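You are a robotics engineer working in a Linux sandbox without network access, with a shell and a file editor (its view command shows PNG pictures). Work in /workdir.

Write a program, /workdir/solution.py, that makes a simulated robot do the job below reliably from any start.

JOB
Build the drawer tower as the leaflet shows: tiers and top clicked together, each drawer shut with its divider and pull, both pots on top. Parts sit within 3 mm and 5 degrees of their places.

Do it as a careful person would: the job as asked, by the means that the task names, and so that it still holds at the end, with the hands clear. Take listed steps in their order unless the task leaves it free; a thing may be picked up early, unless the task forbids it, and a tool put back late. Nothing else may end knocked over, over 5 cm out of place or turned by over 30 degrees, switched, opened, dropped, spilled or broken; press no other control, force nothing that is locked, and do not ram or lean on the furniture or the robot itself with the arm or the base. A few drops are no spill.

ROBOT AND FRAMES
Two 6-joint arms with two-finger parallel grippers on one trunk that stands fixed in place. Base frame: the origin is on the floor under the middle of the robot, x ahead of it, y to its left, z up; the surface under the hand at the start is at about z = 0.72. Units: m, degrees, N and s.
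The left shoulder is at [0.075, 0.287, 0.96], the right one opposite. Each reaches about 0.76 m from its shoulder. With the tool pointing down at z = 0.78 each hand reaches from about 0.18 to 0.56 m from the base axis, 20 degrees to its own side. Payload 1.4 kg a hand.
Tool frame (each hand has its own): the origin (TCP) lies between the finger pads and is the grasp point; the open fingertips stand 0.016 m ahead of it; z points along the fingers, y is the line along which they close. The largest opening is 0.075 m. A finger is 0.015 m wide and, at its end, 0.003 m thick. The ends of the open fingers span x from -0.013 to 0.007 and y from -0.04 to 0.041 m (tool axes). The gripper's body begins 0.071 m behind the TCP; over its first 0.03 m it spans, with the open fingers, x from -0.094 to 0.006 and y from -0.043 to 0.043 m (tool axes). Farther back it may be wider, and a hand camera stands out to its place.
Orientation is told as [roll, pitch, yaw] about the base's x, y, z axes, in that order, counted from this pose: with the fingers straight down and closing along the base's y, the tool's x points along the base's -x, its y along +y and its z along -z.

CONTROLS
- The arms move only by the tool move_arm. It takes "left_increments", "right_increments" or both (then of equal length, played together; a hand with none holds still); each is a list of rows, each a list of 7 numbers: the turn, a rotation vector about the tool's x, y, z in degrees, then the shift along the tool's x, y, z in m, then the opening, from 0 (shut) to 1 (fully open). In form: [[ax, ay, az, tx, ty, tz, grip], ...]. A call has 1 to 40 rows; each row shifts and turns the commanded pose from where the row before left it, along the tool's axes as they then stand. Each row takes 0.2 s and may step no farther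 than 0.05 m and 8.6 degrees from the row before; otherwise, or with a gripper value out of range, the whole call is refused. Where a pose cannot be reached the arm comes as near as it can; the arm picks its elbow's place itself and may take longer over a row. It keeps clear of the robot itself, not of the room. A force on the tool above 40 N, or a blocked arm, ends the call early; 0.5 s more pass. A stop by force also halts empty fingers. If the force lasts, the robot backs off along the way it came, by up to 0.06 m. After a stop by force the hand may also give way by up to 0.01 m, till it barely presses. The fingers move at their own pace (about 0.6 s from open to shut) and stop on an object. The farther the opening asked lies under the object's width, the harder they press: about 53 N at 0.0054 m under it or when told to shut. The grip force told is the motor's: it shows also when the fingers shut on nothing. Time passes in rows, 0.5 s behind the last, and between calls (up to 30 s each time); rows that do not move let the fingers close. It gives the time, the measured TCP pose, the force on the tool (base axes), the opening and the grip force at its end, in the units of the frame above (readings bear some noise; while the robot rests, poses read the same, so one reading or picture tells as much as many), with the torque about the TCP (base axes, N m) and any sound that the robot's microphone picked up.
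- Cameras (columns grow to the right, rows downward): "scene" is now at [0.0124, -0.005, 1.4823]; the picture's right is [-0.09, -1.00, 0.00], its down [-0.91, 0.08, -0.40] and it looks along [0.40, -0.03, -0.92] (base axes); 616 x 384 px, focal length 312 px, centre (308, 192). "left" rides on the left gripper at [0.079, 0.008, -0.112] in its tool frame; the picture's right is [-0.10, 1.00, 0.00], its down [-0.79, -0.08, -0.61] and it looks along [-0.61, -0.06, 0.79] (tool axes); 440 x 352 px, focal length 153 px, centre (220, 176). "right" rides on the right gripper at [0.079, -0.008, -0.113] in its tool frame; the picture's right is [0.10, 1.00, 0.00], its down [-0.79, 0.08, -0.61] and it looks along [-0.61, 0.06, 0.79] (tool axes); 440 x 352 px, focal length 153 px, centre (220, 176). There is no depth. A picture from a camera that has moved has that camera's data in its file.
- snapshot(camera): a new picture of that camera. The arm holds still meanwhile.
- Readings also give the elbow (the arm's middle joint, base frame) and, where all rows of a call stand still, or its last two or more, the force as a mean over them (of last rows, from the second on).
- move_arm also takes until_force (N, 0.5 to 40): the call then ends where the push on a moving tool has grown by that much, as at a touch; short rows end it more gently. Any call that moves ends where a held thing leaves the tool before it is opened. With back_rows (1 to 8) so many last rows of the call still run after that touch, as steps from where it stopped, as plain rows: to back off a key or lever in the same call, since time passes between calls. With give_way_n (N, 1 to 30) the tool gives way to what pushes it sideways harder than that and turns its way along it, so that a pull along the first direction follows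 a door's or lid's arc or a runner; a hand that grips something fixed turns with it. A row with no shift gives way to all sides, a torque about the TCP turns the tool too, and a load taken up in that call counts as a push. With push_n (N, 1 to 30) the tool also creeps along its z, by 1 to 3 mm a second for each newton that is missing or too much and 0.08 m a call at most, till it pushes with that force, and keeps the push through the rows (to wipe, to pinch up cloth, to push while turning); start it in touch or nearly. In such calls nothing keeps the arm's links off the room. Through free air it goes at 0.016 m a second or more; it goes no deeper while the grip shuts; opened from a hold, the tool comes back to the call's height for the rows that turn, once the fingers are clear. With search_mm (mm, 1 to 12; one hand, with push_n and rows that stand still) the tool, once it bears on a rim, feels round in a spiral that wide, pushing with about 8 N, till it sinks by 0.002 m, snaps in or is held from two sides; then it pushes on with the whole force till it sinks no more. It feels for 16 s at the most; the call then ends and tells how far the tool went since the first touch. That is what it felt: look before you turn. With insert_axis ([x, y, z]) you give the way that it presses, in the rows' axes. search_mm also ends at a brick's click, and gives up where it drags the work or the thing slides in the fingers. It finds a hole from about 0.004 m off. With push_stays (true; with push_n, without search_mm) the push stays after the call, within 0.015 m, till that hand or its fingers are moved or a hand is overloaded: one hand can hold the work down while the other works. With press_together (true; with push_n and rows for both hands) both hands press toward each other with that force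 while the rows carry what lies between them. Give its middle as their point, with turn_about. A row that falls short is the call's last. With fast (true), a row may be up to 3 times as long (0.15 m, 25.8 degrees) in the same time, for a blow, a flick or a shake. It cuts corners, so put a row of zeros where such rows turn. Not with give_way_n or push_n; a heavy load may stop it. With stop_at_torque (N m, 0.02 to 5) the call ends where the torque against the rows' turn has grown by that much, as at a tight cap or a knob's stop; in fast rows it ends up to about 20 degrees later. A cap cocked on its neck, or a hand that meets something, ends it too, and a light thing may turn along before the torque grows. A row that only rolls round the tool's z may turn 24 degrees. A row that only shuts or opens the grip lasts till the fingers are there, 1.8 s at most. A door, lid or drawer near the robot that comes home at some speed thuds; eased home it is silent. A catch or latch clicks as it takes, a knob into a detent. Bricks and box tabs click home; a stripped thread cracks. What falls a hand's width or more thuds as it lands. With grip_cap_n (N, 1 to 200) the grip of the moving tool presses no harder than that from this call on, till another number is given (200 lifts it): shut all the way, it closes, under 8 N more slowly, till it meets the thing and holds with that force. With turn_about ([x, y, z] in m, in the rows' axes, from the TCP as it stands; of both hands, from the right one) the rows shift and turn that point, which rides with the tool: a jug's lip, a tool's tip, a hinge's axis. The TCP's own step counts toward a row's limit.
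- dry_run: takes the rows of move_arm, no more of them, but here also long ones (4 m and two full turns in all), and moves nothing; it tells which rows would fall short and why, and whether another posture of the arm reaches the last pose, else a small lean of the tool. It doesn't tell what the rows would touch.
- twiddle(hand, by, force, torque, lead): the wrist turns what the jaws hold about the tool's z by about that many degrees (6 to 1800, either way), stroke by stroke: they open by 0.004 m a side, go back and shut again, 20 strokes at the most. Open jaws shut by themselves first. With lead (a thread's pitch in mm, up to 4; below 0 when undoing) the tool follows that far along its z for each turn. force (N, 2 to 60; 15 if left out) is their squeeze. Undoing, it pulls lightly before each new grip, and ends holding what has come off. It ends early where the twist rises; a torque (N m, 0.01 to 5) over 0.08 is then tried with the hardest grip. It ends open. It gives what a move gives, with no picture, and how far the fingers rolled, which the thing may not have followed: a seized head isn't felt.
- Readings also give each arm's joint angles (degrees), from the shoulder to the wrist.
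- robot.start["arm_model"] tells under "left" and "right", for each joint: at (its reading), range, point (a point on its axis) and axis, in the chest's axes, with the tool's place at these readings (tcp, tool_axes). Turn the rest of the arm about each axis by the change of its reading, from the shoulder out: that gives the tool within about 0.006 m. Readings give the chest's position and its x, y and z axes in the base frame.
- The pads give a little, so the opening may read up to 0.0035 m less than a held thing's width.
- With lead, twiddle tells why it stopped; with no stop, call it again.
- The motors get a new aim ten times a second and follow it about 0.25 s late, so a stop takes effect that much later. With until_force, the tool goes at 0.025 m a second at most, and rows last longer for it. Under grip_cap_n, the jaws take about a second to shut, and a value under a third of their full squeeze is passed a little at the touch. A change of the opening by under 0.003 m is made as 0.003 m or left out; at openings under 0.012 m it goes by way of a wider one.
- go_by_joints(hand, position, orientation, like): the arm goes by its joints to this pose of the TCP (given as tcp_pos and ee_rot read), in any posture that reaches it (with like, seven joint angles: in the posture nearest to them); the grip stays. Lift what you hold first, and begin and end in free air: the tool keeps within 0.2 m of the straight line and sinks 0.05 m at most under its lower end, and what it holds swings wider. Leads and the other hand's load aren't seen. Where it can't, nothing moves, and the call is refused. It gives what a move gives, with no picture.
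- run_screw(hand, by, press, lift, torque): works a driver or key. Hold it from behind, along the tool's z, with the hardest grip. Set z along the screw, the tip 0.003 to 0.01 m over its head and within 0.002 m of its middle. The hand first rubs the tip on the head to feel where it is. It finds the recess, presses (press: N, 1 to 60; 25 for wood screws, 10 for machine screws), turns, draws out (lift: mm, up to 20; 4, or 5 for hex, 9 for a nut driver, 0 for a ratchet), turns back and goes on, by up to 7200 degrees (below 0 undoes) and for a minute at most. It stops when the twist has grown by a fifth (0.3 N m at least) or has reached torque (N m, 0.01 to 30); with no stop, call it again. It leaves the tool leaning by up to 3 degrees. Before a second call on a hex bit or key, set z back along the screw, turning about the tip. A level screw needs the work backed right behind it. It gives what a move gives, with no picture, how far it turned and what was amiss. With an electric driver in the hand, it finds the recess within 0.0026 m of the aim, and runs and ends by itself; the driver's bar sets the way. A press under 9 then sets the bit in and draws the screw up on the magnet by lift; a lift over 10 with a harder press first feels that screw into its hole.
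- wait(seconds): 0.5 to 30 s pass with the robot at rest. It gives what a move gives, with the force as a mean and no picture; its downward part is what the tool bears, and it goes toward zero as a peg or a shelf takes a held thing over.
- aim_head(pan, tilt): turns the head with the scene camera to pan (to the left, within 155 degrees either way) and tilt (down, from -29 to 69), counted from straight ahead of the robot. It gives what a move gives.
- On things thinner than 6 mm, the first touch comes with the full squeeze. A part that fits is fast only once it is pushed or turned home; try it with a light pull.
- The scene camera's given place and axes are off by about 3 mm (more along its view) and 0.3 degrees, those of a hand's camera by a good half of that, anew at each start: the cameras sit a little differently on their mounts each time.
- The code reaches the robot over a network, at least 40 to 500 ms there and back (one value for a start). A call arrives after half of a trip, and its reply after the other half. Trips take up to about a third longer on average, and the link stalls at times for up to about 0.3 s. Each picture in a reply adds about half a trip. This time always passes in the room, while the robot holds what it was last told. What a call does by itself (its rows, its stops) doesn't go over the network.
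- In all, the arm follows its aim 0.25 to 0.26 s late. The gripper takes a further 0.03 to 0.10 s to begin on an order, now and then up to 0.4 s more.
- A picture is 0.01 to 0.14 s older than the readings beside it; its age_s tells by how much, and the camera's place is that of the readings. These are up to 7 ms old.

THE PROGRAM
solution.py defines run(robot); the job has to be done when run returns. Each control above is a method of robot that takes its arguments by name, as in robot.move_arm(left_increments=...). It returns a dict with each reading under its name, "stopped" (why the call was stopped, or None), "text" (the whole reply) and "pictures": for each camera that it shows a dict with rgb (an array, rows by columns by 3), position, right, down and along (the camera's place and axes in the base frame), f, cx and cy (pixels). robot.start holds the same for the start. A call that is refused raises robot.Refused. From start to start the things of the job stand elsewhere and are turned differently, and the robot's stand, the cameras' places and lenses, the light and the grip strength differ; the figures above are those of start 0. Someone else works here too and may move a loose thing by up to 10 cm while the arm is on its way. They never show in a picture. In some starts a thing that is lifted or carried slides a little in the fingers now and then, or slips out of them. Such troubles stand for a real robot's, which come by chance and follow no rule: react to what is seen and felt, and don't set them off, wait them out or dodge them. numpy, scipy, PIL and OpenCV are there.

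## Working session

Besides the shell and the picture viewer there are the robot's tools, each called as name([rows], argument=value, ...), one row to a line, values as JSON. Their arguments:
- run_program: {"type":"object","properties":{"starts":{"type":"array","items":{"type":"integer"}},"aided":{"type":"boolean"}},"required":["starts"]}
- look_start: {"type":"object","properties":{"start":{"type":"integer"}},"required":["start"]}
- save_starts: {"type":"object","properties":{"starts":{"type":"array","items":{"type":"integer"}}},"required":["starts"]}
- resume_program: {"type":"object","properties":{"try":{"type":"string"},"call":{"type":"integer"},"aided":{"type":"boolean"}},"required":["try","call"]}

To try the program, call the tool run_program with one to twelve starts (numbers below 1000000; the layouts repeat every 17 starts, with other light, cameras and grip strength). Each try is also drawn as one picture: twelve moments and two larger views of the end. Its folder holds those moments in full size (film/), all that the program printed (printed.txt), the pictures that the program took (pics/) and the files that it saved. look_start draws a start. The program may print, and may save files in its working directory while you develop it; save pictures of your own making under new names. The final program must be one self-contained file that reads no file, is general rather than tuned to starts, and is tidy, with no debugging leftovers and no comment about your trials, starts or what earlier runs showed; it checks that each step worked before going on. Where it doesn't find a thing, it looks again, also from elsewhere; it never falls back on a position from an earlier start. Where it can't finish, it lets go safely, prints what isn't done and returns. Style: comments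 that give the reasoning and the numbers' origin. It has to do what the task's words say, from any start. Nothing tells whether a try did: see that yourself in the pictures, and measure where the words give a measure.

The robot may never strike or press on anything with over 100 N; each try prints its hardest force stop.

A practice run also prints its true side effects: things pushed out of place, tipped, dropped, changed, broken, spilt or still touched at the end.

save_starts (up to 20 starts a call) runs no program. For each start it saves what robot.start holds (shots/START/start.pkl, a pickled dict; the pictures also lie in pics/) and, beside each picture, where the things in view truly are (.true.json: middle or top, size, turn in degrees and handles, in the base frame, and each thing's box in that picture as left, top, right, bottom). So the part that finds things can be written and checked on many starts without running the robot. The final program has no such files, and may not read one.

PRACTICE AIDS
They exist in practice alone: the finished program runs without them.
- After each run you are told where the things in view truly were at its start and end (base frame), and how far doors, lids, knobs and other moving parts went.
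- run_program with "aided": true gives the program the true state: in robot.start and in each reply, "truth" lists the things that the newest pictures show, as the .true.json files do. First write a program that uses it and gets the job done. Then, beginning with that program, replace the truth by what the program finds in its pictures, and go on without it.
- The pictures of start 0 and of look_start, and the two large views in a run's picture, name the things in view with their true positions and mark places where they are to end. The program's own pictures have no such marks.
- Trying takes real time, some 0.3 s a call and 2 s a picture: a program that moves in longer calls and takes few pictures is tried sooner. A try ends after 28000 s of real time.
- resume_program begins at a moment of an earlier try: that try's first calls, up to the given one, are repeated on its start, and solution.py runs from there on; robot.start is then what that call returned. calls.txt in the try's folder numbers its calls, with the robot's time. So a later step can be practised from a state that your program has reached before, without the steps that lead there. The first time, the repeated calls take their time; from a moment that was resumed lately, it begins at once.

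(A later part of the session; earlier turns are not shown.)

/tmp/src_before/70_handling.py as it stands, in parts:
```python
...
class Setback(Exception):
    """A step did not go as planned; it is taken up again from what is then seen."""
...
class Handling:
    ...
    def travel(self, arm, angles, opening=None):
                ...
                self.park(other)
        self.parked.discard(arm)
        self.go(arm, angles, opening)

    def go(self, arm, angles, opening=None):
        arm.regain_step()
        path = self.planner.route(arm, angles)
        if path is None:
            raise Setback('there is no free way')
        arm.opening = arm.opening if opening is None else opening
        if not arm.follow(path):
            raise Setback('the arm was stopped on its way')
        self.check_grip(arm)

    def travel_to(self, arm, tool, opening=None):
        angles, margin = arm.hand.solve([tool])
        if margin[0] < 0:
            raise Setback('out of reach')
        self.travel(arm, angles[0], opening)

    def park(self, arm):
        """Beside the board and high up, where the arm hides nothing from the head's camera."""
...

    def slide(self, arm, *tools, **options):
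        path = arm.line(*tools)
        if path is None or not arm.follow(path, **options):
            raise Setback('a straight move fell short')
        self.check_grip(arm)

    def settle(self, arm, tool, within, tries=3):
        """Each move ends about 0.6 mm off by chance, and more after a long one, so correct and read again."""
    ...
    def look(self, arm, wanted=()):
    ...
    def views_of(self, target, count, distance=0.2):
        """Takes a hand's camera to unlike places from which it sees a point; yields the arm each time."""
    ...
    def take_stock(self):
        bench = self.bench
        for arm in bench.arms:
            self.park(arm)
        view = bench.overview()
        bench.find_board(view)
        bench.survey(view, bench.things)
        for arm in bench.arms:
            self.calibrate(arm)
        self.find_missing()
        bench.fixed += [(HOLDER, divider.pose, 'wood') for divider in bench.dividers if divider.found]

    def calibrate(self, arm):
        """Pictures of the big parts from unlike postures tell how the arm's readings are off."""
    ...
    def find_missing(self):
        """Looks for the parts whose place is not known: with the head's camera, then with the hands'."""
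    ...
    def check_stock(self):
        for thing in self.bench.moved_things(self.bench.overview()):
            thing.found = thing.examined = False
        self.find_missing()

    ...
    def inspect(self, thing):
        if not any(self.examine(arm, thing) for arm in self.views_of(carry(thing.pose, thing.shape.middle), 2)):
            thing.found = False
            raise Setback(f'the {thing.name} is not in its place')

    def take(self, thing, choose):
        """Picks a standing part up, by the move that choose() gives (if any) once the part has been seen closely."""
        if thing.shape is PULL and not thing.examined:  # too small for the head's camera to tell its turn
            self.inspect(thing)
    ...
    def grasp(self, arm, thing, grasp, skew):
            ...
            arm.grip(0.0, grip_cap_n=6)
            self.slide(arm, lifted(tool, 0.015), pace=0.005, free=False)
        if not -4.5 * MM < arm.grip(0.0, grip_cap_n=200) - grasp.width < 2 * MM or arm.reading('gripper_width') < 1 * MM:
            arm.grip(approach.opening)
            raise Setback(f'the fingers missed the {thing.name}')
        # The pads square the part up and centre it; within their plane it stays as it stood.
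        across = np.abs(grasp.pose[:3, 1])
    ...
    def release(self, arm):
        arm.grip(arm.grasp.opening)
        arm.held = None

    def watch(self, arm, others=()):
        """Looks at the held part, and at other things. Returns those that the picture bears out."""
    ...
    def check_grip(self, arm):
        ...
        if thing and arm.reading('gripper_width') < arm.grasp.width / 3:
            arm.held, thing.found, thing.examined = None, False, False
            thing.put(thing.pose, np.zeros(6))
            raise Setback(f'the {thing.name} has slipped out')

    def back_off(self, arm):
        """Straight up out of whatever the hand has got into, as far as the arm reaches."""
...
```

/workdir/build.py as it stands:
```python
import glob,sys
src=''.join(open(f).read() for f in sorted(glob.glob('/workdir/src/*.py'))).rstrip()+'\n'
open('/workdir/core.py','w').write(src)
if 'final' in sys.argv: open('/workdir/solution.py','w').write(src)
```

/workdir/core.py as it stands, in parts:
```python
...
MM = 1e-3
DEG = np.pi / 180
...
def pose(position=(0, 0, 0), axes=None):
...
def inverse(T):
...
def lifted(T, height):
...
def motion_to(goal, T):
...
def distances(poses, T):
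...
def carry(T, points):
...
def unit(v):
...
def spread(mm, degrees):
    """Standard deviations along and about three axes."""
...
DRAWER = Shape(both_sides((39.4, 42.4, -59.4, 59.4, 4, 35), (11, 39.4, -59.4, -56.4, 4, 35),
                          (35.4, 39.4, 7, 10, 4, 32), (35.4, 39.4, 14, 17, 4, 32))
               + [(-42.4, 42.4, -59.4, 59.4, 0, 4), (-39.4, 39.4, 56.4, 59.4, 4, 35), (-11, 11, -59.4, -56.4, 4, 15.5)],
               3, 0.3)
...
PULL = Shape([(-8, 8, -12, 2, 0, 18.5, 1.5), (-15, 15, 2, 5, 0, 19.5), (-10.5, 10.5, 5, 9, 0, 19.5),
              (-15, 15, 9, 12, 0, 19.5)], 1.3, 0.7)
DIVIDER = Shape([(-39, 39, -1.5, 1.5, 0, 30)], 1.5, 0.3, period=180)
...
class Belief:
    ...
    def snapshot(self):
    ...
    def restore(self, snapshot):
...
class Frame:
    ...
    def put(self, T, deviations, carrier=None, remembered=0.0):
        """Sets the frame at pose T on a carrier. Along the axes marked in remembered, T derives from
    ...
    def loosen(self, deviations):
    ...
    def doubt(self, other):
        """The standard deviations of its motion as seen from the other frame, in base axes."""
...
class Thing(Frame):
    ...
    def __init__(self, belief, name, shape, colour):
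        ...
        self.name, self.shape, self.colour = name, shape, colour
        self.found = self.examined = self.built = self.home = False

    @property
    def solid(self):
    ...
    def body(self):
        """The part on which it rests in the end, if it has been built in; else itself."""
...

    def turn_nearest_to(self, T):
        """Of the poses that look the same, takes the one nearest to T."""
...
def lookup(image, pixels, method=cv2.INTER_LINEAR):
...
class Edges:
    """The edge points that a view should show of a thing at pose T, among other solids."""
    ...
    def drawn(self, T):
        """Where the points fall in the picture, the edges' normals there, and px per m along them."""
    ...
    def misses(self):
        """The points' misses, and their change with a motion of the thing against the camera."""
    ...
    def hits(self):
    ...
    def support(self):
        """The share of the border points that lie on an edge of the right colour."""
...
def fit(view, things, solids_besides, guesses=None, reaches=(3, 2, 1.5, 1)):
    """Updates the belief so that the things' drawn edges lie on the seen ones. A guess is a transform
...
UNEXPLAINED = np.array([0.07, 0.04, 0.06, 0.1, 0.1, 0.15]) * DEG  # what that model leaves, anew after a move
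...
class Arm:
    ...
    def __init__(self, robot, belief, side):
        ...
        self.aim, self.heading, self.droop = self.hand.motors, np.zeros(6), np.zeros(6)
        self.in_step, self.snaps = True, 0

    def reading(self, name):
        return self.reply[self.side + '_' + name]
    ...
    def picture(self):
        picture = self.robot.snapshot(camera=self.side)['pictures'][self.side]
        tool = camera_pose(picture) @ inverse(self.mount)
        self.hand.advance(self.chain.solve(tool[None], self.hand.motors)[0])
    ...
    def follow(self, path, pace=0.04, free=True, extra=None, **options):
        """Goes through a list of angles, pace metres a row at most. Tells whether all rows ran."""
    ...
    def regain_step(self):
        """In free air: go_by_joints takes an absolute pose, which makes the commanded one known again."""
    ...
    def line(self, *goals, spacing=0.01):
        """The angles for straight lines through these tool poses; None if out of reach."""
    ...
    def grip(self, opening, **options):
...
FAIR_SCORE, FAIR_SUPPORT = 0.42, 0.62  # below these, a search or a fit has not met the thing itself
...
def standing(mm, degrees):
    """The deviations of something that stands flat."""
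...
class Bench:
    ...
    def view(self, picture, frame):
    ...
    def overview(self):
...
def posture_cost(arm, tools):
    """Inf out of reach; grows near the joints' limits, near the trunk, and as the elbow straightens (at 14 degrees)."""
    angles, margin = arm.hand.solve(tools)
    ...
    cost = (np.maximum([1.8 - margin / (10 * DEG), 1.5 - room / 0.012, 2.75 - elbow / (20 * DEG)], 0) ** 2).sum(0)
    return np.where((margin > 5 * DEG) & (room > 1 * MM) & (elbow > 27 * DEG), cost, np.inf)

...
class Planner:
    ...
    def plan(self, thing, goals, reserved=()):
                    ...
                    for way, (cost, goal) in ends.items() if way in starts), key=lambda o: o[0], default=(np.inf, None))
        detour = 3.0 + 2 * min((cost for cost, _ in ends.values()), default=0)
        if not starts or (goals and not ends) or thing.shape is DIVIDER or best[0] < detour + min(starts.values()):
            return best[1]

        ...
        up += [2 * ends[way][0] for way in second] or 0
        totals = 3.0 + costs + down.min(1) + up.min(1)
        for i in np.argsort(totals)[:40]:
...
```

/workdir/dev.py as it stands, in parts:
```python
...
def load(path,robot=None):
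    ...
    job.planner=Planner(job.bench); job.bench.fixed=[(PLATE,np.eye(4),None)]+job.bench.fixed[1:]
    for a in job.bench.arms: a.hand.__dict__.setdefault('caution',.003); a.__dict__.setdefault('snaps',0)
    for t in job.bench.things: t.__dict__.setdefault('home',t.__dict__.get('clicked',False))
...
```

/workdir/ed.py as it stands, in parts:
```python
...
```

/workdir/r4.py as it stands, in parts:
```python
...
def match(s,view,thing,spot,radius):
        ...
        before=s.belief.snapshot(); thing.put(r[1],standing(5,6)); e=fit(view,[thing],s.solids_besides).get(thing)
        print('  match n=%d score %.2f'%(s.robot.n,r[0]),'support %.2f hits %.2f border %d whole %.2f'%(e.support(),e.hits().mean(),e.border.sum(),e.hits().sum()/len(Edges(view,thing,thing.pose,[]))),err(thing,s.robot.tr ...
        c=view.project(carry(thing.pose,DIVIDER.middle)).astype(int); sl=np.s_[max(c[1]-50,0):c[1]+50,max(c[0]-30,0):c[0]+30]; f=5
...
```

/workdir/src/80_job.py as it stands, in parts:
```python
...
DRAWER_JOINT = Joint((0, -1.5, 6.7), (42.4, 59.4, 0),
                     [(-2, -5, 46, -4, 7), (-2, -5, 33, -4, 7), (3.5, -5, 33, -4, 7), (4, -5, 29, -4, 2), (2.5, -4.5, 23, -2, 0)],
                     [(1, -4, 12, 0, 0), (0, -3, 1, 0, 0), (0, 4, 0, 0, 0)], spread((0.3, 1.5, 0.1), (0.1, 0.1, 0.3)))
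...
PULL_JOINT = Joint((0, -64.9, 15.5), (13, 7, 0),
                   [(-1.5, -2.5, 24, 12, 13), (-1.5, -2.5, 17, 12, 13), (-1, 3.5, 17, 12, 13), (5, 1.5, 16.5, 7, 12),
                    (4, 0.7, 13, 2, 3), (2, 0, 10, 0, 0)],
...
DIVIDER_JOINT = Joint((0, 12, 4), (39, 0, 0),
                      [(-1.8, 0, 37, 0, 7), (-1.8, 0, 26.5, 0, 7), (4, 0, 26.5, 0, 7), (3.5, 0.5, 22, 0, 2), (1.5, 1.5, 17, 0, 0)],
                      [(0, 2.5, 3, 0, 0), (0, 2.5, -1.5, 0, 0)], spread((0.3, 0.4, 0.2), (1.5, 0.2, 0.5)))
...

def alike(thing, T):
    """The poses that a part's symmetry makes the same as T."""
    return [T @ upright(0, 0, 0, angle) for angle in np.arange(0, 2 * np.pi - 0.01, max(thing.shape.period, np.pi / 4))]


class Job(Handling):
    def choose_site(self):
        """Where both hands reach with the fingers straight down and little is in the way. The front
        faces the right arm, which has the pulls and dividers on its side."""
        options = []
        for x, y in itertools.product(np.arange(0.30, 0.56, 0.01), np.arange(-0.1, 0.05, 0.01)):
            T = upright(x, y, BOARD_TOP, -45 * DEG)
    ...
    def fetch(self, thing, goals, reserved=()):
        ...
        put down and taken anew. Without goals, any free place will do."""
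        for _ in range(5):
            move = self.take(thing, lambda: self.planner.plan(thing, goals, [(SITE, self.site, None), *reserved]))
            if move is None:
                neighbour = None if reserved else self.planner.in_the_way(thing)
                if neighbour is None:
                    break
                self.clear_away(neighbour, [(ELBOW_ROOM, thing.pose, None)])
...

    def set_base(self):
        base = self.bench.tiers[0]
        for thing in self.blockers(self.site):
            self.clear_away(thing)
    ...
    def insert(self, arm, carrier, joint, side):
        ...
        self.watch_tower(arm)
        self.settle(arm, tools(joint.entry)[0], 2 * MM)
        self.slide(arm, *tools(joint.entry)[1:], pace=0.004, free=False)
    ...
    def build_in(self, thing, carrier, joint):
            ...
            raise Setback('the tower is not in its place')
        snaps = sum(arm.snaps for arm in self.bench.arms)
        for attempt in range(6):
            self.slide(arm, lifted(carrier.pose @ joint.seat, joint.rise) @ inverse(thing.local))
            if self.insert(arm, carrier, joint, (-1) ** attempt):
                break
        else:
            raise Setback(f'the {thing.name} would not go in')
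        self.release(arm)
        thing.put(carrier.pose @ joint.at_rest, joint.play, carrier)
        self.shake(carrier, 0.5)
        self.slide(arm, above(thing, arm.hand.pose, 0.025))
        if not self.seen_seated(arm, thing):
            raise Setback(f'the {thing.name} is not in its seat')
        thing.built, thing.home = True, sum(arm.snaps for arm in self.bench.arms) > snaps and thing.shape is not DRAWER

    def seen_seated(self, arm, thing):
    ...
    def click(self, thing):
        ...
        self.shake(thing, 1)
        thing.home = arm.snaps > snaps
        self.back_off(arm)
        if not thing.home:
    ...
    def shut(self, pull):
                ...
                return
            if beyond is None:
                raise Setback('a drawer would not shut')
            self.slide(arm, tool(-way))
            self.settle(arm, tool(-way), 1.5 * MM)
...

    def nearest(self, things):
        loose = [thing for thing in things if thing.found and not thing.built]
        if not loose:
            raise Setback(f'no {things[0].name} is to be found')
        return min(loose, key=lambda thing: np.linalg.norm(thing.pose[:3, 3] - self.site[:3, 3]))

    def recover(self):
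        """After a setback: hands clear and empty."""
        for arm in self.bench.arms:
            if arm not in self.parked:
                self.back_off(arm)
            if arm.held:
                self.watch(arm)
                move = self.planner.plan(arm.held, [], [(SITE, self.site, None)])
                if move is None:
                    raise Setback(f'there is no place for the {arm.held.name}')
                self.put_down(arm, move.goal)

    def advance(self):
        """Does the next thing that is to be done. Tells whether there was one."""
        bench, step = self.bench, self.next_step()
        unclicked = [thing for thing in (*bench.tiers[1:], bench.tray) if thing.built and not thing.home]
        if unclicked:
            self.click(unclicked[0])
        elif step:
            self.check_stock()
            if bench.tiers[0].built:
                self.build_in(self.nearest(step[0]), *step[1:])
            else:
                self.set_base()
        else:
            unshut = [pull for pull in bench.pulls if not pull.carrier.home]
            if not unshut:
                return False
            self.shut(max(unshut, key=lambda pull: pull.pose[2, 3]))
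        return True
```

View /workdir/v/a.png

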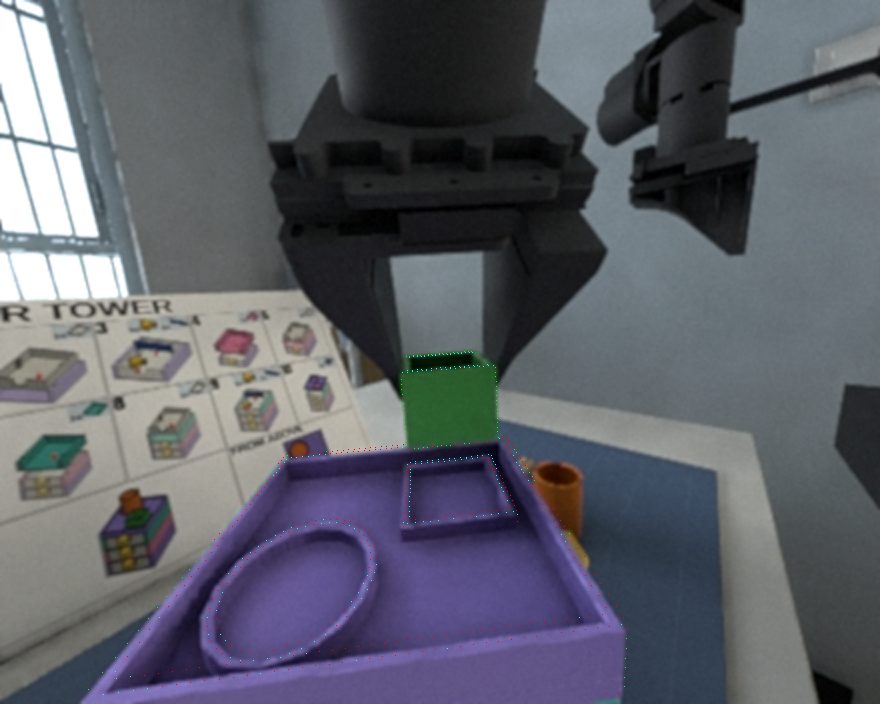

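```bash
cd /workdir && sed -i "s/a.hand.__dict__.setdefault('caution',.003)/a.hand.__dict__.setdefault('barred',[])/" dev.py && python3 t15.py | tail -3; cat > t16.py <<'EOF'
from lk import *
j=start('38:227','b301'); b=j.bench; v=view_at(j,'38:227',301); T=b.tower(); s0=b.belief.snapshot()
print(T[0].doubt(v.frame)/SC)
for reaches in ((3,2,1.5,1),(4,3,2,1.5,1),(6,4,3,2,1.5,1),(8,6,4,3,2,1.5,1)):
    p=inverse(v.frame.pose)@T[0].pose
    sets=fit(v,T,b.solids_besides,None,reaches); print(reaches,[(nm(t),e.border.sum(),len(e),'%.2f %.2f'%(e.support(),e.hits().mean())) for t,e in sets.items()],(motion_to(v.frame.pose@p,T[0].pose)/SC).round(1))
    cv2.imwrite('/workdir/v/a.png',overlay(v,list(sets.values()),2,crop=False))
    b.belief.restore(s0)
EOF
python3 t16.py
```

```text
right [ 0.286 -0.093  0.804] [ 0.143  0.808 -0.572] [-0.405  0.575  0.711] 0.02929472837480218 [0.]
right [ 0.286 -0.093  0.848] [ 0.145  0.806 -0.575] [-0.407  0.578  0.708] 0.04005841763276807 [0.]
right [ 0.287 -0.092  0.764] [ 0.115  0.634 -0.765] [-0.375  0.741  0.557] 0.019551027840818747 [0.]
[5.119 5.156 0.867 0.246 0.236 3.015]
(3, 2, 1.5, 1) [('top_tray', np.int64(96), 467, '0.69 0.67')] [ 0.8 -1.9  0.6  0.2 -0.2  0.1]
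(4, 3, 2, 1.5, 1) [('top_tray', np.int64(96), 466, '0.70 0.68')] [ 0.8 -1.9  0.6  0.2 -0.2  0.1]
(6, 4, 3, 2, 1.5, 1) [('top_tray', np.int64(96), 467, '0.68 0.67')] [ 0.8 -1.9  0.6  0.2 -0.3  0.1]
(8, 6, 4, 3, 2, 1.5, 1) [('top_tray', np.int64(96), 467, '0.69 0.67')] [ 0.8 -1.8  0.6  0.2 -0.3  0.1]
```

View /workdir/v/a.png

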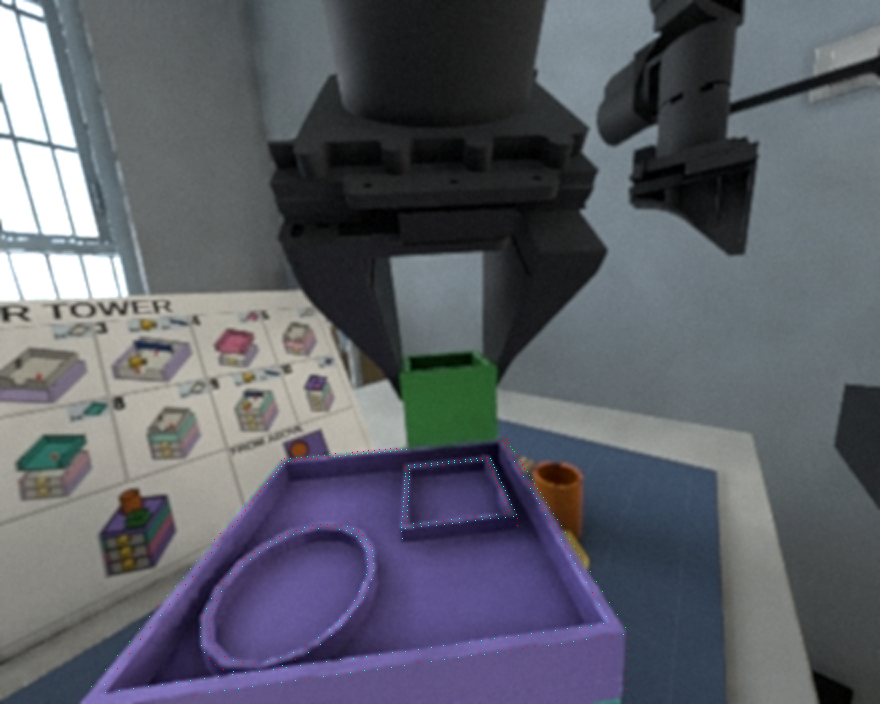

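```bash
cd /workdir && cat > t16.py <<'EOF'
from lk import *
j=start('38:227','b301'); b=j.bench; v=view_at(j,'38:227',301); T=b.tower(); s0=b.belief.snapshot()
e=fit(v,T,b.solids_besides,None)[T[0]]
px,n,_=e.drawn(T[0].pose); m=e.misses()[0]; k=e.border&~e.hits()
st=1.5*n*e.slack[:,None]
print(np.c_[px,m,e.weights,e.slack,lookup(e.own,(px-st)[None])[0],lookup(e.own,(px+st)[None])[0],lookup(v.rgb,(px-st)[None])[0],lookup(v.rgb,(px+st)[None])[0]][k].round(2))
EOF
python3 t16.py
```

```text
[[   186.48    132.22     -1.13      0.        1.08      0.14      0.       48.37     54.       73.02     47.66     60.53     76.54]
 [   298.99    121.2       1.73      0.        1.08      0.92      0.       76.51     70.55     93.12    117.83    114.88    112.34]
 [   188.09    132.72      0.1       0.        1.08      0.2       0.       48.76     53.38     73.01     47.83     60.18     75.43]
 [   241.46    127.48      1.15      0.        1.08      0.99      0.       67.02     63.77     85.62    120.23    123.57    122.47]
 [   244.19    127.22      1.28      0.        1.08      0.91      0.       67.12     65.33     88.33    120.6     124.13    124.69]
 [   246.92    126.95 924565.38      0.        1.08      0.89      0.       67.59     64.45     89.3     120.88    124.9     123.8 ]
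 [   249.66    126.68      1.13      0.        1.08      0.96      0.       66.56     63.72     88.78    123.76    127.31    127.33]
 [   252.4     126.41      1.24      0.        1.08      0.99      0.       72.28     67.89     91.19    131.62    131.5     127.91]
 [   255.15    126.14      6.01      0.        1.08      0.9       0.       68.53     63.53     84.28    127.77    124.28    118.45]
 [   257.91    125.87      0.98      0.4       1.08      0.83      0.       68.38     63.19     85.5     136.06    132.59    126.12]
 [   260.67    125.6       1.06      0.4       1.08      1.        0.       70.       64.5      87.      133.84    130.16    125.28]
 [   263.44    125.33      3.27      0.        1.08      0.94      0.       72.2      67.61     89.09    131.17    129.34    122.51]
 [   266.21    125.05      1.07      0.4       1.08      0.85      0.       68.       64.38     86.47    129.16    126.84    121.41]
 [   268.99    124.78      0.97      0.4       1.08      0.91      0.       70.79     66.38     90.26    130.75    128.5     123.28]
 [   271.78    124.51      1.01      0.4       1.08      1.        0.       71.45     66.36     88.73    132.62    130.52    125.32]
 [   125.77     17.1       1.63      0.        1.36      0.99      0.       52.24     50.14     75.83     35.56     44.56     56.56]
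 [   125.51     22.08 861443.66      0.        1.37      0.98      0.       53.42     52.06     77.64     33.45     43.47     55.49]
 [   125.26     27.14      1.43      0.        1.37      0.99      0.       53.19     51.42     77.3      34.58     42.82     55.79]
 [   125.       32.27      1.2       1.        1.38      1.        0.       53.35     50.73     76.65     36.74     45.08     57.88]
 [   126.26      7.35     -0.98      0.        1.35      0.98      0.       55.34     54.81     79.91     34.75     43.95     54.95]
 [   126.01     12.19      1.45      0.        1.36      0.99      0.       52.24     51.39     75.31     33.12     41.24     54.12]
 [   177.16    117.46      1.44      0.        1.11      0.77      0.       69.91     61.11     76.92     83.89     71.38     55.78]
 [   178.26    119.21      1.24      0.        1.11      0.78      0.       67.86     60.62     76.33     80.79     69.79     54.3 ]
 [   179.32    120.89      1.01      0.32      1.1       0.81      0.       65.22     60.38     77.28     92.13     86.04     79.19]
 [   181.32    124.05     -0.52      0.        1.09      0.85      0.       50.15     51.78     75.7      47.95     58.95     73.7 ]
 [   184.89    129.7       0.43      0.        1.08      0.85      0.       53.83     55.13     77.58     47.3      58.77     74.6 ]
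 [   185.7     130.99     -0.89      0.        1.08      0.63      0.       52.61     55.86     76.79     47.39     58.89     75.39]
 [   360.11     48.52      0.95      1.        1.27      1.        0.       89.67     82.61    121.71     78.64     78.17     75.91]
 [   332.15     81.76      1.12      0.8       1.17      1.        0.       91.27     83.41    115.93    103.55    101.59     98.78]
 [   329.48     84.94      1.08      1.        1.17      1.        0.       85.19     77.13    109.59    107.25    106.07    101.8 ]]
```

```bash
cd /workdir && cat > t16.py <<'EOF'
from lk import *
import core
j=start('38:227','b301'); b=j.bench; v=view_at(j,'38:227',301); T=b.tower(); s0=b.belief.snapshot()
for k,size in ((0,.6),(3,.6),(10,.6),(10,.1),(40,.01)):
    core.SIZE_NOISE=size*MM
    h=v.frame.carrier; sl=h.slot[12:18]; b.belief.covariance[sl,sl]+=(k*UNEXPLAINED)**2
    p=inverse(v.frame.pose)@T[0].pose
    sets=fit(v,T,b.solids_besides,None); print(k,[(nm(t),e.border.sum(),len(e),'%.2f %.2f'%(e.support(),e.hits().mean())) for t,e in sets.items()],(motion_to(v.frame.pose@p,T[0].pose)/SC).round(1),b.belief.values[sl]/DEG)
    e=sets[T[0]]; m=e.misses()[0]; g=e.weights>.04; print('   rms',np.sqrt((m[g]**2).mean()),g.mean(),'border',np.sqrt((m[g&e.border]**2).mean()))
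    b.belief.restore(s0)
EOF
python3 t16.py
```

```text
0 [('top_tray', np.int64(96), 467, '0.69 0.67')] [ 0.8 -1.9  0.6  0.2 -0.2  0.1] [ 0.001 -0.008 -0.014 -0.008  0.04  -0.079]
   rms 0.6155965310961865 0.7751605995717344 border 0.6644324234053359
3 [('top_tray', np.int64(96), 468, '0.83 0.73')] [ 0.5 -1.7  1.   0.3 -0.5  0.2] [ 0.027 -0.034 -0.06   0.005  0.207 -0.423]
   rms 0.5764059140354699 0.8525641025641025 border 0.5120988140535089
10 [('top_tray', np.int64(97), 469, '0.92 0.76')] [ 0.2 -1.4  1.5  0.2 -0.4  0.1] [ 0.145 -0.068 -0.132  0.047  0.212 -0.43 ]
   rms 0.5688951834851327 0.8678038379530917 border 0.4081731835751962
10 [('top_tray', np.int64(97), 469, '0.94 0.78')] [ 0.1 -1.3  1.6  0.1 -0.4  0.1] [ 0.125 -0.082 -0.144  0.04   0.169 -0.342]
   rms 0.5679356444183293 0.8848614072494669 border 0.3987053296676923
40 [('top_tray', np.int64(98), 471, '0.93 0.76')] [ 0.  -1.3  1.7 -0.1 -0.3  0.1] [ 0.204 -0.094 -0.153  0.014  0.29  -0.028]
   rms 0.5743403805029896 0.8747346072186837 border 0.38915854414763656
```

```bash
cd /workdir && python3 - <<'EOF'
from ed import sub
sub('50','''            body.loosen(standing(5, 3))
''','''            body.loosen(standing(5, 3))
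            if view.frame.carrier:
                view.frame.carrier.unsettle()
''')
sub('50','''also tries whether they have slipped or been pushed."""''','''also tries whether they have slipped or been pushed,
        or whether the arm stands farther from its model than it mostly does."""''')
sub('40','''    def poses(self, angles):
        return self.foot''','''    def unsettle(self):
        self.loosen(np.r_[np.zeros(12), 4 * UNEXPLAINED, np.zeros(6)])

    def poses(self, angles):
        return self.foot''')
sub('60','''            penalty = cost + (lean / (35 * DEG)) ** 2 + (max(gaps) - gap) / 4
''','''            shallow = max(0, 0.57 + (R @ SIGHT)[2]) / 0.2  # a camera that hangs low sees a seat edge on
            penalty = cost + (lean / (35 * DEG)) ** 2 + shallow ** 2 + (max(gaps) - gap) / 4
''')
sub('60','''LEANS = ''','''SIGHT = unit(np.array([-0.079, 0, 0.112]))  # from a hand's camera to its TCP
LEANS = ''')
EOF
python3 build.py; python3 lk.py 38:227 b301 301; for s in 224 226 221 234; do echo $s; ./ls.sh 38:$s | grep -B1 -A3 "not met: \['divider" | head -12; grep checkpoint runs/038_start$s/log.txt | awk '{printf "%s:%s ",$3,$5}'; echo; done
```

```text
  look 301 0.9s clip_pot:71/0.83/0.89 top_tray:97/0.93/0.75 LOST:teal_tier LOST:pink_tier LOST:purple_tier
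224
STEP divider [ 0.484 -0.379] n=195
 survey n=197 1 wanted; not met: ['divider']
 survey n=199 1 wanted; not met: ['divider']
 grasp divider right [-8. 0. 33.] x [1. 0. 0.] w 1.9 n=209
 insert divider 1 OK [-1. 0.7 -1. -0.3 0.3 -0. ] true [ 0.5 0. -0.5 0. ] tilt 1
 built divider [ 0. 0.2 -0. 0.8 0. 0.1] true [-0.2 -0.7 -0.5 0. ] tilt 0
--
STEP divider [ 0.537 -0.378] n=298
 survey n=300 1 wanted; not met: ['divider']
 survey n=302 1 wanted; not met: ['divider']
 grasp divider right [-8. 0. 33.] x [1. 0. 0.] w 1.9 n=311
 insert divider 1 OK [-0.8 0.3 -1. -0.3 0.1 -0. ] true [ 0.5 0. -0.5 0. ] tilt 1
stock:16 s0:56 s1:75 s2:98 s3:117 s4:134 s5:172 s6:194 s7:221 s8:238 s9:276 s10:297 s11:323 s12:342 s13:368 s14:385 
226
STEP divider [ 0.439 -0.276] n=190
 survey n=192 1 wanted; not met: ['divider']
 survey n=194 1 wanted; not met: ['divider']
 survey n=196 1 wanted; not met: ['divider']
SETBACK n=196 the divider is not in its place ['build_in', 'fetch', 'take', 'inspect']
== b196 call 196 t=431 real 578
 survey n=200 1 wanted; not met: []
STEP divider [ 0.437 -0.276] n=200
 survey n=202 1 wanted; not met: ['divider']
 survey n=204 1 wanted; not met: ['divider']
 grasp divider right [-8. 0. 33.] x [1. 0. 0.] w 2.0 n=213
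 insert divider 1 OK [-0.9 0.7 0.1 -0.2 0.2 0.1] true [ 0.2 0.7 -0.5 0. ] tilt 0
stock:18 s0:48 s1:71 s2:92 s3:109 s4:127 s5:164 s6:189 b196:196 s7:224 s8:248 s9:276 s10:296 b303:303 b313:313 s11:340 s12:360 s13:386 s14:404 
221
STEP divider [ 0.375 -0.366] n=105
 survey n=107 1 wanted; not met: ['divider']
 grasp divider right [-8. 0. 33.] x [1. 0. 0.] w 1.9 n=114
 insert divider 1 OK [ 0.3 0.8 1.2 -0.2 -0.2 0.2] true [-0.7 0. 0.5 0. ] tilt 1
 built divider [ 0. 0.3 -0. 0.6 0. 0.2] true [-0.7 0. 0.5 0. ] tilt 0
--
STEP divider [ 0.427 -0.367] n=195
 survey n=197 1 wanted; not met: ['divider']
 grasp divider right [-8. 0. 33.] x [1. 0. 0.] w 1.9 n=205
 insert divider 1 OK [ 0.4 0.7 0.9 -0.3 0. -0. ] true [-0.7 0. -0.5 0. ] tilt 1
 built divider [ 0. 0.3 -0. 0.8 0. -0. ] true [-0.7 0. -0.5 0. ] tilt 0
--
stock:18 s0:59 s1:77 s2:104 s3:125 s4:146 s5:172 s6:194 s7:216 s8:236 s9:275 s10:295 s11:318 s12:334 s13:362 s14:380 b398:398 b414:414 b429:429 b445:445 
234
STEP divider [ 0.529 -0.371] n=287
 survey n=289 1 wanted; not met: ['divider']
 survey n=291 1 wanted; not met: ['divider']
 grasp divider right [-8. 0. 33.] x [-1. 0. 0.] w 1.9 n=299
 insert divider 1 OK [ 0.2 0.3 -0. 0.1 0. -0.1] true [ 0.5 0. -0.5 -1. ] tilt 0
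 built divider [-0. 0.3 -0. 1. 0. 0.1] true [ 0.5 0. -0.5 -1. ] tilt 0
stock:22 s0:64 s1:82 s2:103 s3:122 s4:140 b157:157 s5:185 s6:206 s7:225 s8:242 s9:267 s10:286 s11:310 s12:327 b345:345 b347:347 b348:348 b349:349 
```

```bash
cd /workdir && cat > r5.py <<'EOF'
from rp import *
import dev
dev.save=lambda *a:None
_m=Bench.match
def match(s,view,thing,spot,radius):
    r=_m(s,view,thing,spot,radius)
    if thing.shape is DIVIDER and radius==.012:
        before=s.belief.snapshot(); thing.put(r[1],standing(5,6)); e=fit(view,[thing],s.solids_besides).get(thing); h=e.hits()
        print('  match n=%d score %.2f'%(s.robot.n,r[0]),'support %.2f hits %.2f alone %.2f(%d) border %d/%d whole %.2f'%(e.support(),h.mean(),h[e.alone|e.border].mean(),(e.alone|e.border).sum(),e.border.sum(),len(e),h.sum()/len(Edges(view,thing,thing.pose,[]))),err(thing,s.robot.truth).round(1))
        s.belief.restore(before)
    return r
Bench.match=match; VERB[0]=False; FAILS[0]=1
for run,ck,n in (('38:224','s6',204),('38:224','s10',306),('38:226','s6',196),('38:226','b196',208),('38:221','s2',110),('38:221','s6',200),('38:234','s10',294)):
    print(run,ck); go(start(run,ck,n))
EOF
python3 r5.py 2>&1 | grep -v "^STEP\|^end\|^$"
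```

```text
38:224 s6
  match n=197 score 0.74 support 1.00 hits 0.62 alone 0.64(106) border 56/110 whole 0.62 [-1.8  3.9  0.   0.6]
 survey n=197 1 wanted; not met: ['divider']
  match n=199 score 0.71 support 1.00 hits 0.60 alone 0.96(82) border 79/131 whole 0.49 [-2.3  4.6  0.   0.2]
 survey n=199 1 wanted; not met: ['divider']
  match n=201 score 0.89 support 0.91 hits 0.76 alone 0.73(124) border 81/144 whole 0.49 [-3.3  4.1 -0.   0.5]
38:224 s10
  match n=300 score 0.75 support 1.00 hits 0.66 alone 0.76(80) border 56/110 whole 0.66 [-1.2  4.1  0.   0.3]
SETBACK n=301 a straight move fell short ['build_in', 'fetch', 'take', 'grasp', 'slide']
diverged at 302: go_by_joints for snapshot
38:226 s6
  match n=192 score 0.68 support 0.88 hits 0.64 alone 0.88(95) border 84/138 whole 0.48 [ 5.8 -2.6  0.  -0.2]
SETBACK n=193 a straight move fell short ['build_in', 'fetch', 'take', 'grasp', 'slide']
diverged at 194: go_by_joints for snapshot
38:226 b196
diverged at 197: snapshot for move_arm
38:221 s2
  match n=107 score 0.94 support 0.93 hits 0.65 alone 0.81(105) border 85/139 whole 0.50 [-2.4  1.3  0.  -0.5]
SETBACK n=108 a straight move fell short ['build_in', 'fetch', 'take', 'grasp', 'slide']
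diverged at 109: go_by_joints for snapshot
38:221 s6
  match n=197 score 0.74 support 0.88 hits 0.60 alone 0.65(128) border 85/139 whole 0.46 [-3.1 -0.4  0.  -0.5]
 survey n=197 1 wanted; not met: ['divider']
  match n=199 score 0.73 support 1.00 hits 0.77 alone 1.00(77) border 75/112 whole 0.54 [-4.   2.4  0.   0.2]
38:234 s10
  match n=289 score 0.42 support 0.78 hits 0.54 alone 0.72(135) border 105/179 whole 0.44 [ 4.4  1.3  0.  -0.2]
 survey n=289 1 wanted; not met: ['divider']
  match n=291 score 0.39 support 0.93 hits 0.93 alone 0.93(82) border 82/82 whole 0.70 [1.5 0.6 0.  0.8]
 survey n=291 1 wanted; not met: ['divider']
  match n=293 score 0.91 support 0.94 hits 0.79 alone 0.86(141) border 99/173 whole 0.62 [ 0.4  2.2 -0.   0.2]
```

```bash
cd /workdir && python3 - <<'EOF'
from ed import sub
sub('30','''    def evidence(self):''','''    def inner_support(self):
        """The same for all points but those on a thin wall's inner edges, which blur into each other."""
        chosen = self.border | self.alone
        return self.hits()[chosen].sum() / max(chosen.sum(), 1)

    def evidence(self):''')
sub('50','min(edges.support(), edges.hits().mean()) > FAIR_SUPPORT','min(edges.support(), edges.inner_support()) > FAIR_SUPPORT')
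sub('70','(score > FAIR_SCORE and bench.adopt','(score > 0.7 * FAIR_SCORE and bench.adopt')
EOF
python3 build.py; cat > t17.py <<'EOF'
# survey benchmark on start pictures
from dv import *
import sys,core
from multiprocessing import Pool
def one(s):
    st=pickle.load(open(f'shots/{s}/start.pkl','rb')); tr=json.load(open(f'shots/{s}/pics/000_scene.true.json'))['things']
    b=Bench(Fake(st)); v=b.view(st['pictures']['scene'],b.head); b.find_board(v); b.survey(v,b.things)
    bad=[(t.name,err(t,tr).round()) for t in b.things if t.found and (np.abs(err(t,tr))>(12,12,9,12 if t.shape is not PULL else 999)).any()]
    return s,sum(t.found for t in b.things),bad
if __name__=='__main__':
    if 'old' in sys.argv: Edges.inner_support=lambda e:e.hits().mean()
    R=Pool(2).map(one,[*range(17),*range(100,120)]); print(sum(r[1] for r in R),[r[1] for r in R]); [print(r[0],r[2]) for r in R if r[2]]
EOF
export OMP_NUM_THREADS=1; time python3 t17.py old; python3 t17.py
```

```text
375 [12, 12, 11, 9, 8, 10, 11, 8, 12, 12, 8, 13, 8, 10, 9, 10, 7, 12, 8, 14, 10, 11, 9, 14, 12, 8, 10, 10, 12, 9, 13, 8, 14, 6, 8, 10, 7]
0 [('pull', array([-13.,  -1.,  -0., 127.]))]
3 [('clip pot', array([ 1.,  6., -0., 17.]))]
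5 [('drawer', array([ -4.,  -1.,   1., 180.]))]
12 [('drawer', array([ -0.,   4.,   1., 180.]))]
13 [('drawer', array([ -5.,   1.,   1., 180.]))]
111 [('clip pot', array([-4.,  3., -0., 12.]))]
117 [('divider', array([ -4., 369.,  -0.,  83.]))]
375 [12, 12, 11, 9, 8, 10, 11, 8, 12, 12, 8, 13, 8, 10, 9, 10, 7, 12, 8, 14, 10, 11, 9, 14, 12, 8, 10, 10, 12, 9, 13, 8, 14, 6, 8, 10, 7]
0 [('pull', array([-13.,  -1.,  -0., 127.]))]
3 [('clip pot', array([ 1.,  6., -0., 17.]))]
5 [('drawer', array([ -4.,  -1.,   1., 180.]))]
12 [('drawer', array([ -0.,   4.,   1., 180.]))]
13 [('drawer', array([ -5.,   1.,   1., 180.]))]
111 [('clip pot', array([-4.,  3., -0., 12.]))]
117 [('divider', array([ -4., 369.,  -0.,  83.]))]
real	3m36.392s
user	6m47.082s
sys	0m0.738s
```

```bash
cd /workdir && python3 - <<'EOF'
from ed import sub
# ---- arm
sub('40','''        self.in_step, self.snaps = True, 0
''','''        self.in_step, self.snaps = True, 0
        self.bound_for, self.shunned = None, []  # the angles of its last errand, and of those that came to grief
''')
sub('40','''        picture = self.robot.snapshot(camera=self.side)['pictures'][self.side]
''','''        reply = self.robot.snapshot(camera=self.side)
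        picture = reply['pictures'][self.side]
        self.snaps += 'snap' in str(reply.get('heard'))
''')
sub('25','''        self.found = self.examined = self.built = self.home = False
''','''        self.found = self.examined = self.built = self.home = False
        self.tries = 0  # at pushing it home
''')
sub('25','''    def turn_nearest_to(self, T):''','''    def forget(self):
        self.found = self.examined = False
        self.put(self.pose, np.zeros(6))

    def turn_nearest_to(self, T):''')
# ---- planner
sub('60','''    return np.where((margin > 5 * DEG)''','''    cost += sum(1.5 * np.exp(-((angles - other) ** 2).sum(1) / (30 * DEG) ** 2) for other in arm.shunned)
    return np.where((margin > 5 * DEG)''')
sub('60','''    """Inf out of reach; grows near the joints' limits, near the trunk, and as the elbow straightens (at 14 degrees)."""''',
'''    """Inf out of reach; grows near the joints' limits and the trunk, as the elbow straightens (at 14
    degrees), and near postures that have just led to a setback."""''')
sub('60','''        detour = 3.0 + 2 * min((cost for cost, _ in ends.values()), default=0)
        if not starts or (goals and not ends) or thing.shape is DIVIDER or best[0] < detour + min(starts.values()):
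''','''        detour = 20 if thing.shape is DIVIDER else 3  # out of its holder, a divider only just stands
        least = detour + 2 * min((cost for cost, _ in ends.values()), default=0)
        if not starts or (goals and not ends) or best[0] < least + min(starts.values()):
''')
sub('60','totals = 3.0 + costs','totals = detour + costs')
# ---- handling
sub('70','''        self.parked.discard(arm)
        self.go(arm, angles, opening)

    def go(self, arm, angles, opening=None):
        arm.regain_step()
        path = self.planner.route(arm, angles)
        if path is None:
            raise Setback('there is no free way')
        arm.opening = arm.opening if opening is None else opening
        if not arm.follow(path):
            raise Setback('the arm was stopped on its way')
        self.check_grip(arm)
''','''        self.parked.discard(arm)
        arm.bound_for = angles
        self.go(arm, angles, opening)

    def go(self, arm, angles, opening=None):
        """Where the robot stops short of its own trunk, nothing has been touched, and another way is tried."""
        for _ in range(3):
            arm.regain_step()
            path, barred = self.planner.route(arm, angles), len(arm.hand.barred)
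            if path is None:
                raise Setback('there is no free way')
            arm.opening = arm.opening if opening is None else opening
            arrived = arm.follow(path)
            self.check_grip(arm)
            if arrived:
                return
            if len(arm.hand.barred) == barred:
                break
        raise Setback('the arm was stopped on its way')
''')
sub('70','''        path = arm.line(*tools)
        if path is None or not arm.follow(path, **options):
            raise Setback('a straight move fell short')
        self.check_grip(arm)
''','''        path = arm.line(*tools)
        arrived = path is not None and arm.follow(path, **options)
        self.check_grip(arm)
        if not arrived:
            raise Setback('a straight move fell short')
''')
sub('70','''            thing.found = thing.examined = False
        self.find_missing()''','''            thing.forget()
        self.find_missing()''')
sub('70','''            thing.found = False
            raise Setback(f'the {thing.name} is not in its place')''','''            thing.forget()
            raise Setback(f'the {thing.name} is not in its place')''')
sub('70','''        if thing.shape is PULL and not thing.examined:''','''        if isinstance(thing.carrier, Hand):
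            return choose()
        if thing.shape is PULL and not thing.examined:''')
sub('70','''            self.slide(arm, lifted(tool, 0.015), pace=0.005, free=False)
        if not -4.5''','''            arm.follow(arm.line(lifted(tool, 0.015)) or [], pace=0.005, free=False)
        if not -4.5''')
sub('70','''            arm.grip(approach.opening)
            raise Setback''','''            arm.grip(approach.opening)
            thing.loosen(standing(4, 4))
            raise Setback''')
sub('70','''            arm.held, thing.found, thing.examined = None, False, False
            thing.put(thing.pose, np.zeros(6))
''','''            arm.held = None
            thing.forget()
''')
s=open('src/70_handling.py').read()
s+='''
'''
open('src/70_handling.py','w').write(s)
sub('70','''        for arm in bench.arms:
            self.park(arm)
        view = bench.overview()
        bench.find_board(view)
        bench.survey(view, bench.things)
        for arm in bench.arms:
            self.calibrate(arm)
        self.find_missing()
''','''        self.park_both()
        if bench.board is None:
            view = bench.overview()
            bench.find_board(view)
            bench.survey(view, bench.things)
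        for arm in bench.arms:
            self.calibrate(arm)
        self.find_missing()
''')
sub('70','''            for arm in bench.arms:
                self.park(arm)
            bench.survey(bench.overview()''','''            self.park_both()
            bench.survey(bench.overview()''')
sub('70','''    def slide(self, arm, *tools, **options):''','''    def park_both(self):
        for arm in sorted(self.bench.arms, key=lambda arm: -arm.hand.pose[2, 3]):
            self.park(arm)

    def slide(self, arm, *tools, **options):''')

# ---- job
s=open('src/80_job.py').read()
a=s.index('    def nearest(self, things):')
s=s[:a]+'''    def nearest(self, things):
        """A part that is in a hand, else the one next to the tower."""
        spare = [thing for thing in things if thing.found and not thing.built]
        if not spare:
            raise Setback(f'no {things[0].name} is to be found')
        return min(spare, key=lambda thing: distances(thing.pose, self.site) - isinstance(thing.carrier, Hand))

    def find_tower(self):
        """Makes sure of the tower's place; it may have been pushed or moved by up to 10 cm."""
        bench, tower = self.bench, self.bench.tower()
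        close_views = map(bench.close_view, self.views_of(tower[0].pose[:3, 3], 2, 0.32))
        for view in itertools.chain([bench.overview()], close_views):
            before = bench.belief.snapshot()
            for doubt in (standing(2, 2), standing(35, 12)):
                bench.tiers[0].loosen(doubt)
                if tower[0] in bench.align(view, tower):
                    self.site = bench.tiers[0].pose
                    return
                bench.belief.restore(before)

    def review(self, thing, joint):
        """A part was let go in its seat but not seen there. If it turns out to sit amiss, it is taken anew."""
        thing.loosen(spread(3, 4))
        views = self.views_of(carry(thing.pose, thing.shape.middle), 3)
        if not sum(thing in self.look(arm, [*self.bench.tower(), thing]) for arm in views):
            thing.forget()
        else:
            thing.built = (np.abs(self.offset(thing, thing.carrier, joint.seat)) < spread(2, 5) + 2 * joint.play).all()

    def recover(self):
        """After a setback: hands clear, and a fresh look at the tower."""
        for arm in self.bench.arms:
            if arm not in self.parked:
                self.back_off(arm)
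        self.park_both()
        if self.bench.tower():
            self.find_tower()
        things, carrier, joint = self.next_step() or ([], None, None)
        for thing in things:
            if thing.carrier is carrier and not thing.built:
                self.review(thing, joint)

    def advance(self):
        """Does the next thing that is to be done. Tells whether there was one."""
        bench, step = self.bench, self.next_step()
        unclicked = [thing for thing in (*bench.tiers[1:], bench.tray) if thing.built and not thing.home and thing.tries < 2]
        unshut = [pull for pull in bench.pulls if pull.built and not pull.carrier.home and pull.carrier.tries < 3]
        if self.site is None:
            self.take_stock()
            self.choose_site()
        elif unclicked:
            self.click(unclicked[0])
        elif step:
            self.check_stock()
            if bench.tiers[0].built:
                self.build_in(self.nearest(step[0]), *step[1:])
            else:
                self.set_base(self.nearest(bench.tiers[:1]))
        elif unshut:
            self.shut(max(unshut, key=lambda pull: pull.pose[2, 3]))
        else:
            return False
        return True

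    def work(self):
        """Goes on, step by step, till all is done or one step has failed too often."""
        setbacks = 0
        while setbacks < PATIENCE:
            try:
                if setbacks:
                    self.recover()
                if not self.advance():
                    return
                setbacks = 0
            except self.mishaps as setback:
                print('Setback:', setback)
                setbacks += 1
            for arm in self.bench.arms:
                arm.shunned = arm.shunned + [arm.bound_for] * (arm not in self.parked) if setbacks else []

    def leave(self):
        """Puts down what is still held, and takes the hands away from the work."""
        for arm in self.bench.arms:
            with contextlib.suppress(*self.mishaps):
                if arm not in self.parked:
                    self.back_off(arm)
            for _ in range(3):
                with contextlib.suppress(*self.mishaps):
                    if arm.held:
                        self.clear_away(arm.held)
                    self.park(arm)

    def left_undone(self):
        bench = self.bench
        return ([f'the {thing.name} is not built in' for thing in bench.things if not thing.built]
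                + [f'the {thing.name} was not heard to click' for thing in (*bench.tiers[1:], bench.tray) if thing.built and not thing.home]
                + ['a drawer was not seen shut' for drawer in bench.drawers if drawer.built and not drawer.home])


def run(robot):
    job = Job(robot)
    job.work()
    job.leave()
    undone = job.left_undone()
    print('Not done: ' + '; '.join(undone) + '.' if undone else 'The drawer tower is built.')
'''
open('src/80_job.py','w').write(s)
sub('80','''class Job(Handling):
''','''class Job(Handling):
    def __init__(self, robot):
        super().__init__(robot)
        self.site, self.mishaps = None, (Setback, robot.Refused)

''')
sub('80','''

def alike(thing, T):''','''PATIENCE = 8  # setbacks in a row


def alike(thing, T):''')
sub('80','''        for _ in range(5):
            move = self.take(''','''        for arm in self.bench.arms:
            if arm.held not in (None, thing):
                self.clear_away(arm.held)
        for _ in range(5):
            move = self.take(''')
sub('80','''                neighbour = None if reserved else self.planner.in_the_way(thing)
                if neighbour is None:
''','''                neighbour = self.planner.in_the_way(thing) or next(iter(self.blockers(self.site)), None)
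                if reserved or neighbour in (None, thing):
''')
sub('80','''    def set_base(self):
        base = self.bench.tiers[0]
''','''    def set_base(self, base):
''')
sub('80','''        snaps = sum(arm.snaps for arm in self.bench.arms)
        for attempt in range(6):
            self.slide(arm, lifted(carrier.pose @ joint.seat, joint.rise) @ inverse(thing.local))
            if self.insert(arm, carrier, joint, (-1) ** attempt):
                break
        else:
            raise Setback(f'the {thing.name} would not go in')
        self.release(arm)
        thing.put(carrier.pose @ joint.at_rest, joint.play, carrier)
        self.shake(carrier, 0.5)
''','''        grasp, snaps = self.planner.grasps_of(thing)[:1], arm.snaps
        sides = [side for side in (1, -1) if (arm, 0) in self.planner.holds(thing, seat, grasp, joint.stages(carrier, side))]
        for side in itertools.islice(itertools.cycle(sides or (1, -1)), 5):
            self.slide(arm, lifted(carrier.pose @ joint.seat, joint.rise) @ inverse(thing.local))
            if self.insert(arm, carrier, joint, side):
                break
        else:
            raise Setback(f'the {thing.name} would not go in')
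        self.release(arm)
        thing.put(carrier.pose @ joint.at_rest, joint.play, carrier)
        thing.home = joint is TIER_JOINT and arm.snaps > snaps
        self.shake(carrier, 0.5)
''')
sub('80','''        thing.built, thing.home = True, sum(arm.snaps for arm in self.bench.arms) > snaps and thing.shape is not DRAWER
''','''        thing.built = True
''')
sub('80','''        thing.home = arm.snaps > snaps
        self.back_off(arm)''','''        thing.home, thing.tries = arm.snaps > snaps, thing.tries + 1
        self.back_off(arm)''')
sub('80','''            if beyond is None:
                raise''','''            if beyond is None:
                drawer.tries += 1
                raise''')
# wider entries
sub('80','[(-2, -5, 46, -4, 7), (-2, -5, 33, -4, 7),','[(-3.5, -5, 46, -4, 7), (-3.5, -5, 33, -4, 7),')
sub('80','[(-1.5, -2.5, 24, 12, 13), (-1.5, -2.5, 17, 12, 13),','[(-1.5, -3.2, 24, 12, 13), (-1.5, -3.2, 17, 12, 13),')
sub('80','[(-1.8, 0, 37, 0, 7), (-1.8, 0, 26.5, 0, 7),','[(-2.3, 0, 37, 0, 7), (-2.3, 0, 26.5, 0, 7),')
sub('80','self.settle(arm, tools(joint.entry)[0], 2 * MM)','self.settle(arm, tools(joint.entry)[0], 1.5 * MM)')
EOF
python3 build.py; python3 -c "import core"; sed -n '/def insert/,/def seen_seated/p' src/80_job.py
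```

```text
    def insert(self, arm, carrier, joint, side):
        """One try at bringing the held part home. Tells whether it got there."""
        thing = arm.held

        def tools(steps):
            return [carrier.pose @ T @ inverse(thing.local) for T in joint.poses(steps, side)]

        def height_over(T):
            return carry(inverse(carrier.pose @ T) @ thing.pose, thing.shape.outline * (1, 1, 0))[:, 2].max()

        self.slide(arm, tools(joint.entry)[0])
        self.watch_tower(arm)
        self.settle(arm, tools(joint.entry)[0], 1.5 * MM)
        self.slide(arm, *tools(joint.entry)[1:], pace=0.004, free=False)
        if joint.rest and height_over(joint.poses(joint.entry, side)[-1]) < 4.5 * MM:
            self.slide(arm, *tools(joint.rest), pace=0.006, free=False)
        self.shake(carrier, 1)
        self.watch_tower(arm)
        return height_over(joint.seat) < 3.5 * MM

    def build_in(self, thing, carrier, joint):
        seat = carrier.pose @ joint.seat
        move = self.fetch(thing, [(T, joint.stages(carrier, side)) for T in alike(thing, seat) for side in (1, -1)])
        arm = move.arm
        thing.turn_nearest_to(thing.pose @ inverse(move.goal) @ seat)
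        # A big part hides the tower when it is right over it, so the first look is from one side.
        tool = lifted(seat, joint.rise + 0.01) @ inverse(thing.local)
        aside = [pose(share * (seat - tool)[:3, 3] * (1, 1, 0)) @ tool for share in (1.2, 0.6, 0)]
        self.travel_to(arm, aside[int(np.argmax(np.isfinite(posture_cost(arm, np.array(aside)))))])
        if not self.watch_tower(arm):
            raise Setback('the tower is not in its place')
        grasp, snaps = self.planner.grasps_of(thing)[:1], arm.snaps
        sides = [side for side in (1, -1) if (arm, 0) in self.planner.holds(thing, seat, grasp, joint.stages(carrier, side))]
        for side in itertools.islice(itertools.cycle(sides or (1, -1)), 5):
            self.slide(arm, lifted(carrier.pose @ joint.seat, joint.rise) @ inverse(thing.local))
            if self.insert(arm, carrier, joint, side):
                break
        else:
            raise Setback(f'the {thing.name} would not go in')
        self.release(arm)
        thing.put(carrier.pose @ joint.at_rest, joint.play, carrier)
        thing.home = joint is TIER_JOINT and arm.snaps > snaps
        self.shake(carrier, 0.5)
        self.slide(arm, above(thing, arm.hand.pose, 0.025))
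        if not self.seen_seated(arm, thing):
            raise Setback(f'the {thing.name} is not in its seat')
        thing.built = True

    def seen_seated(self, arm, thing):
```

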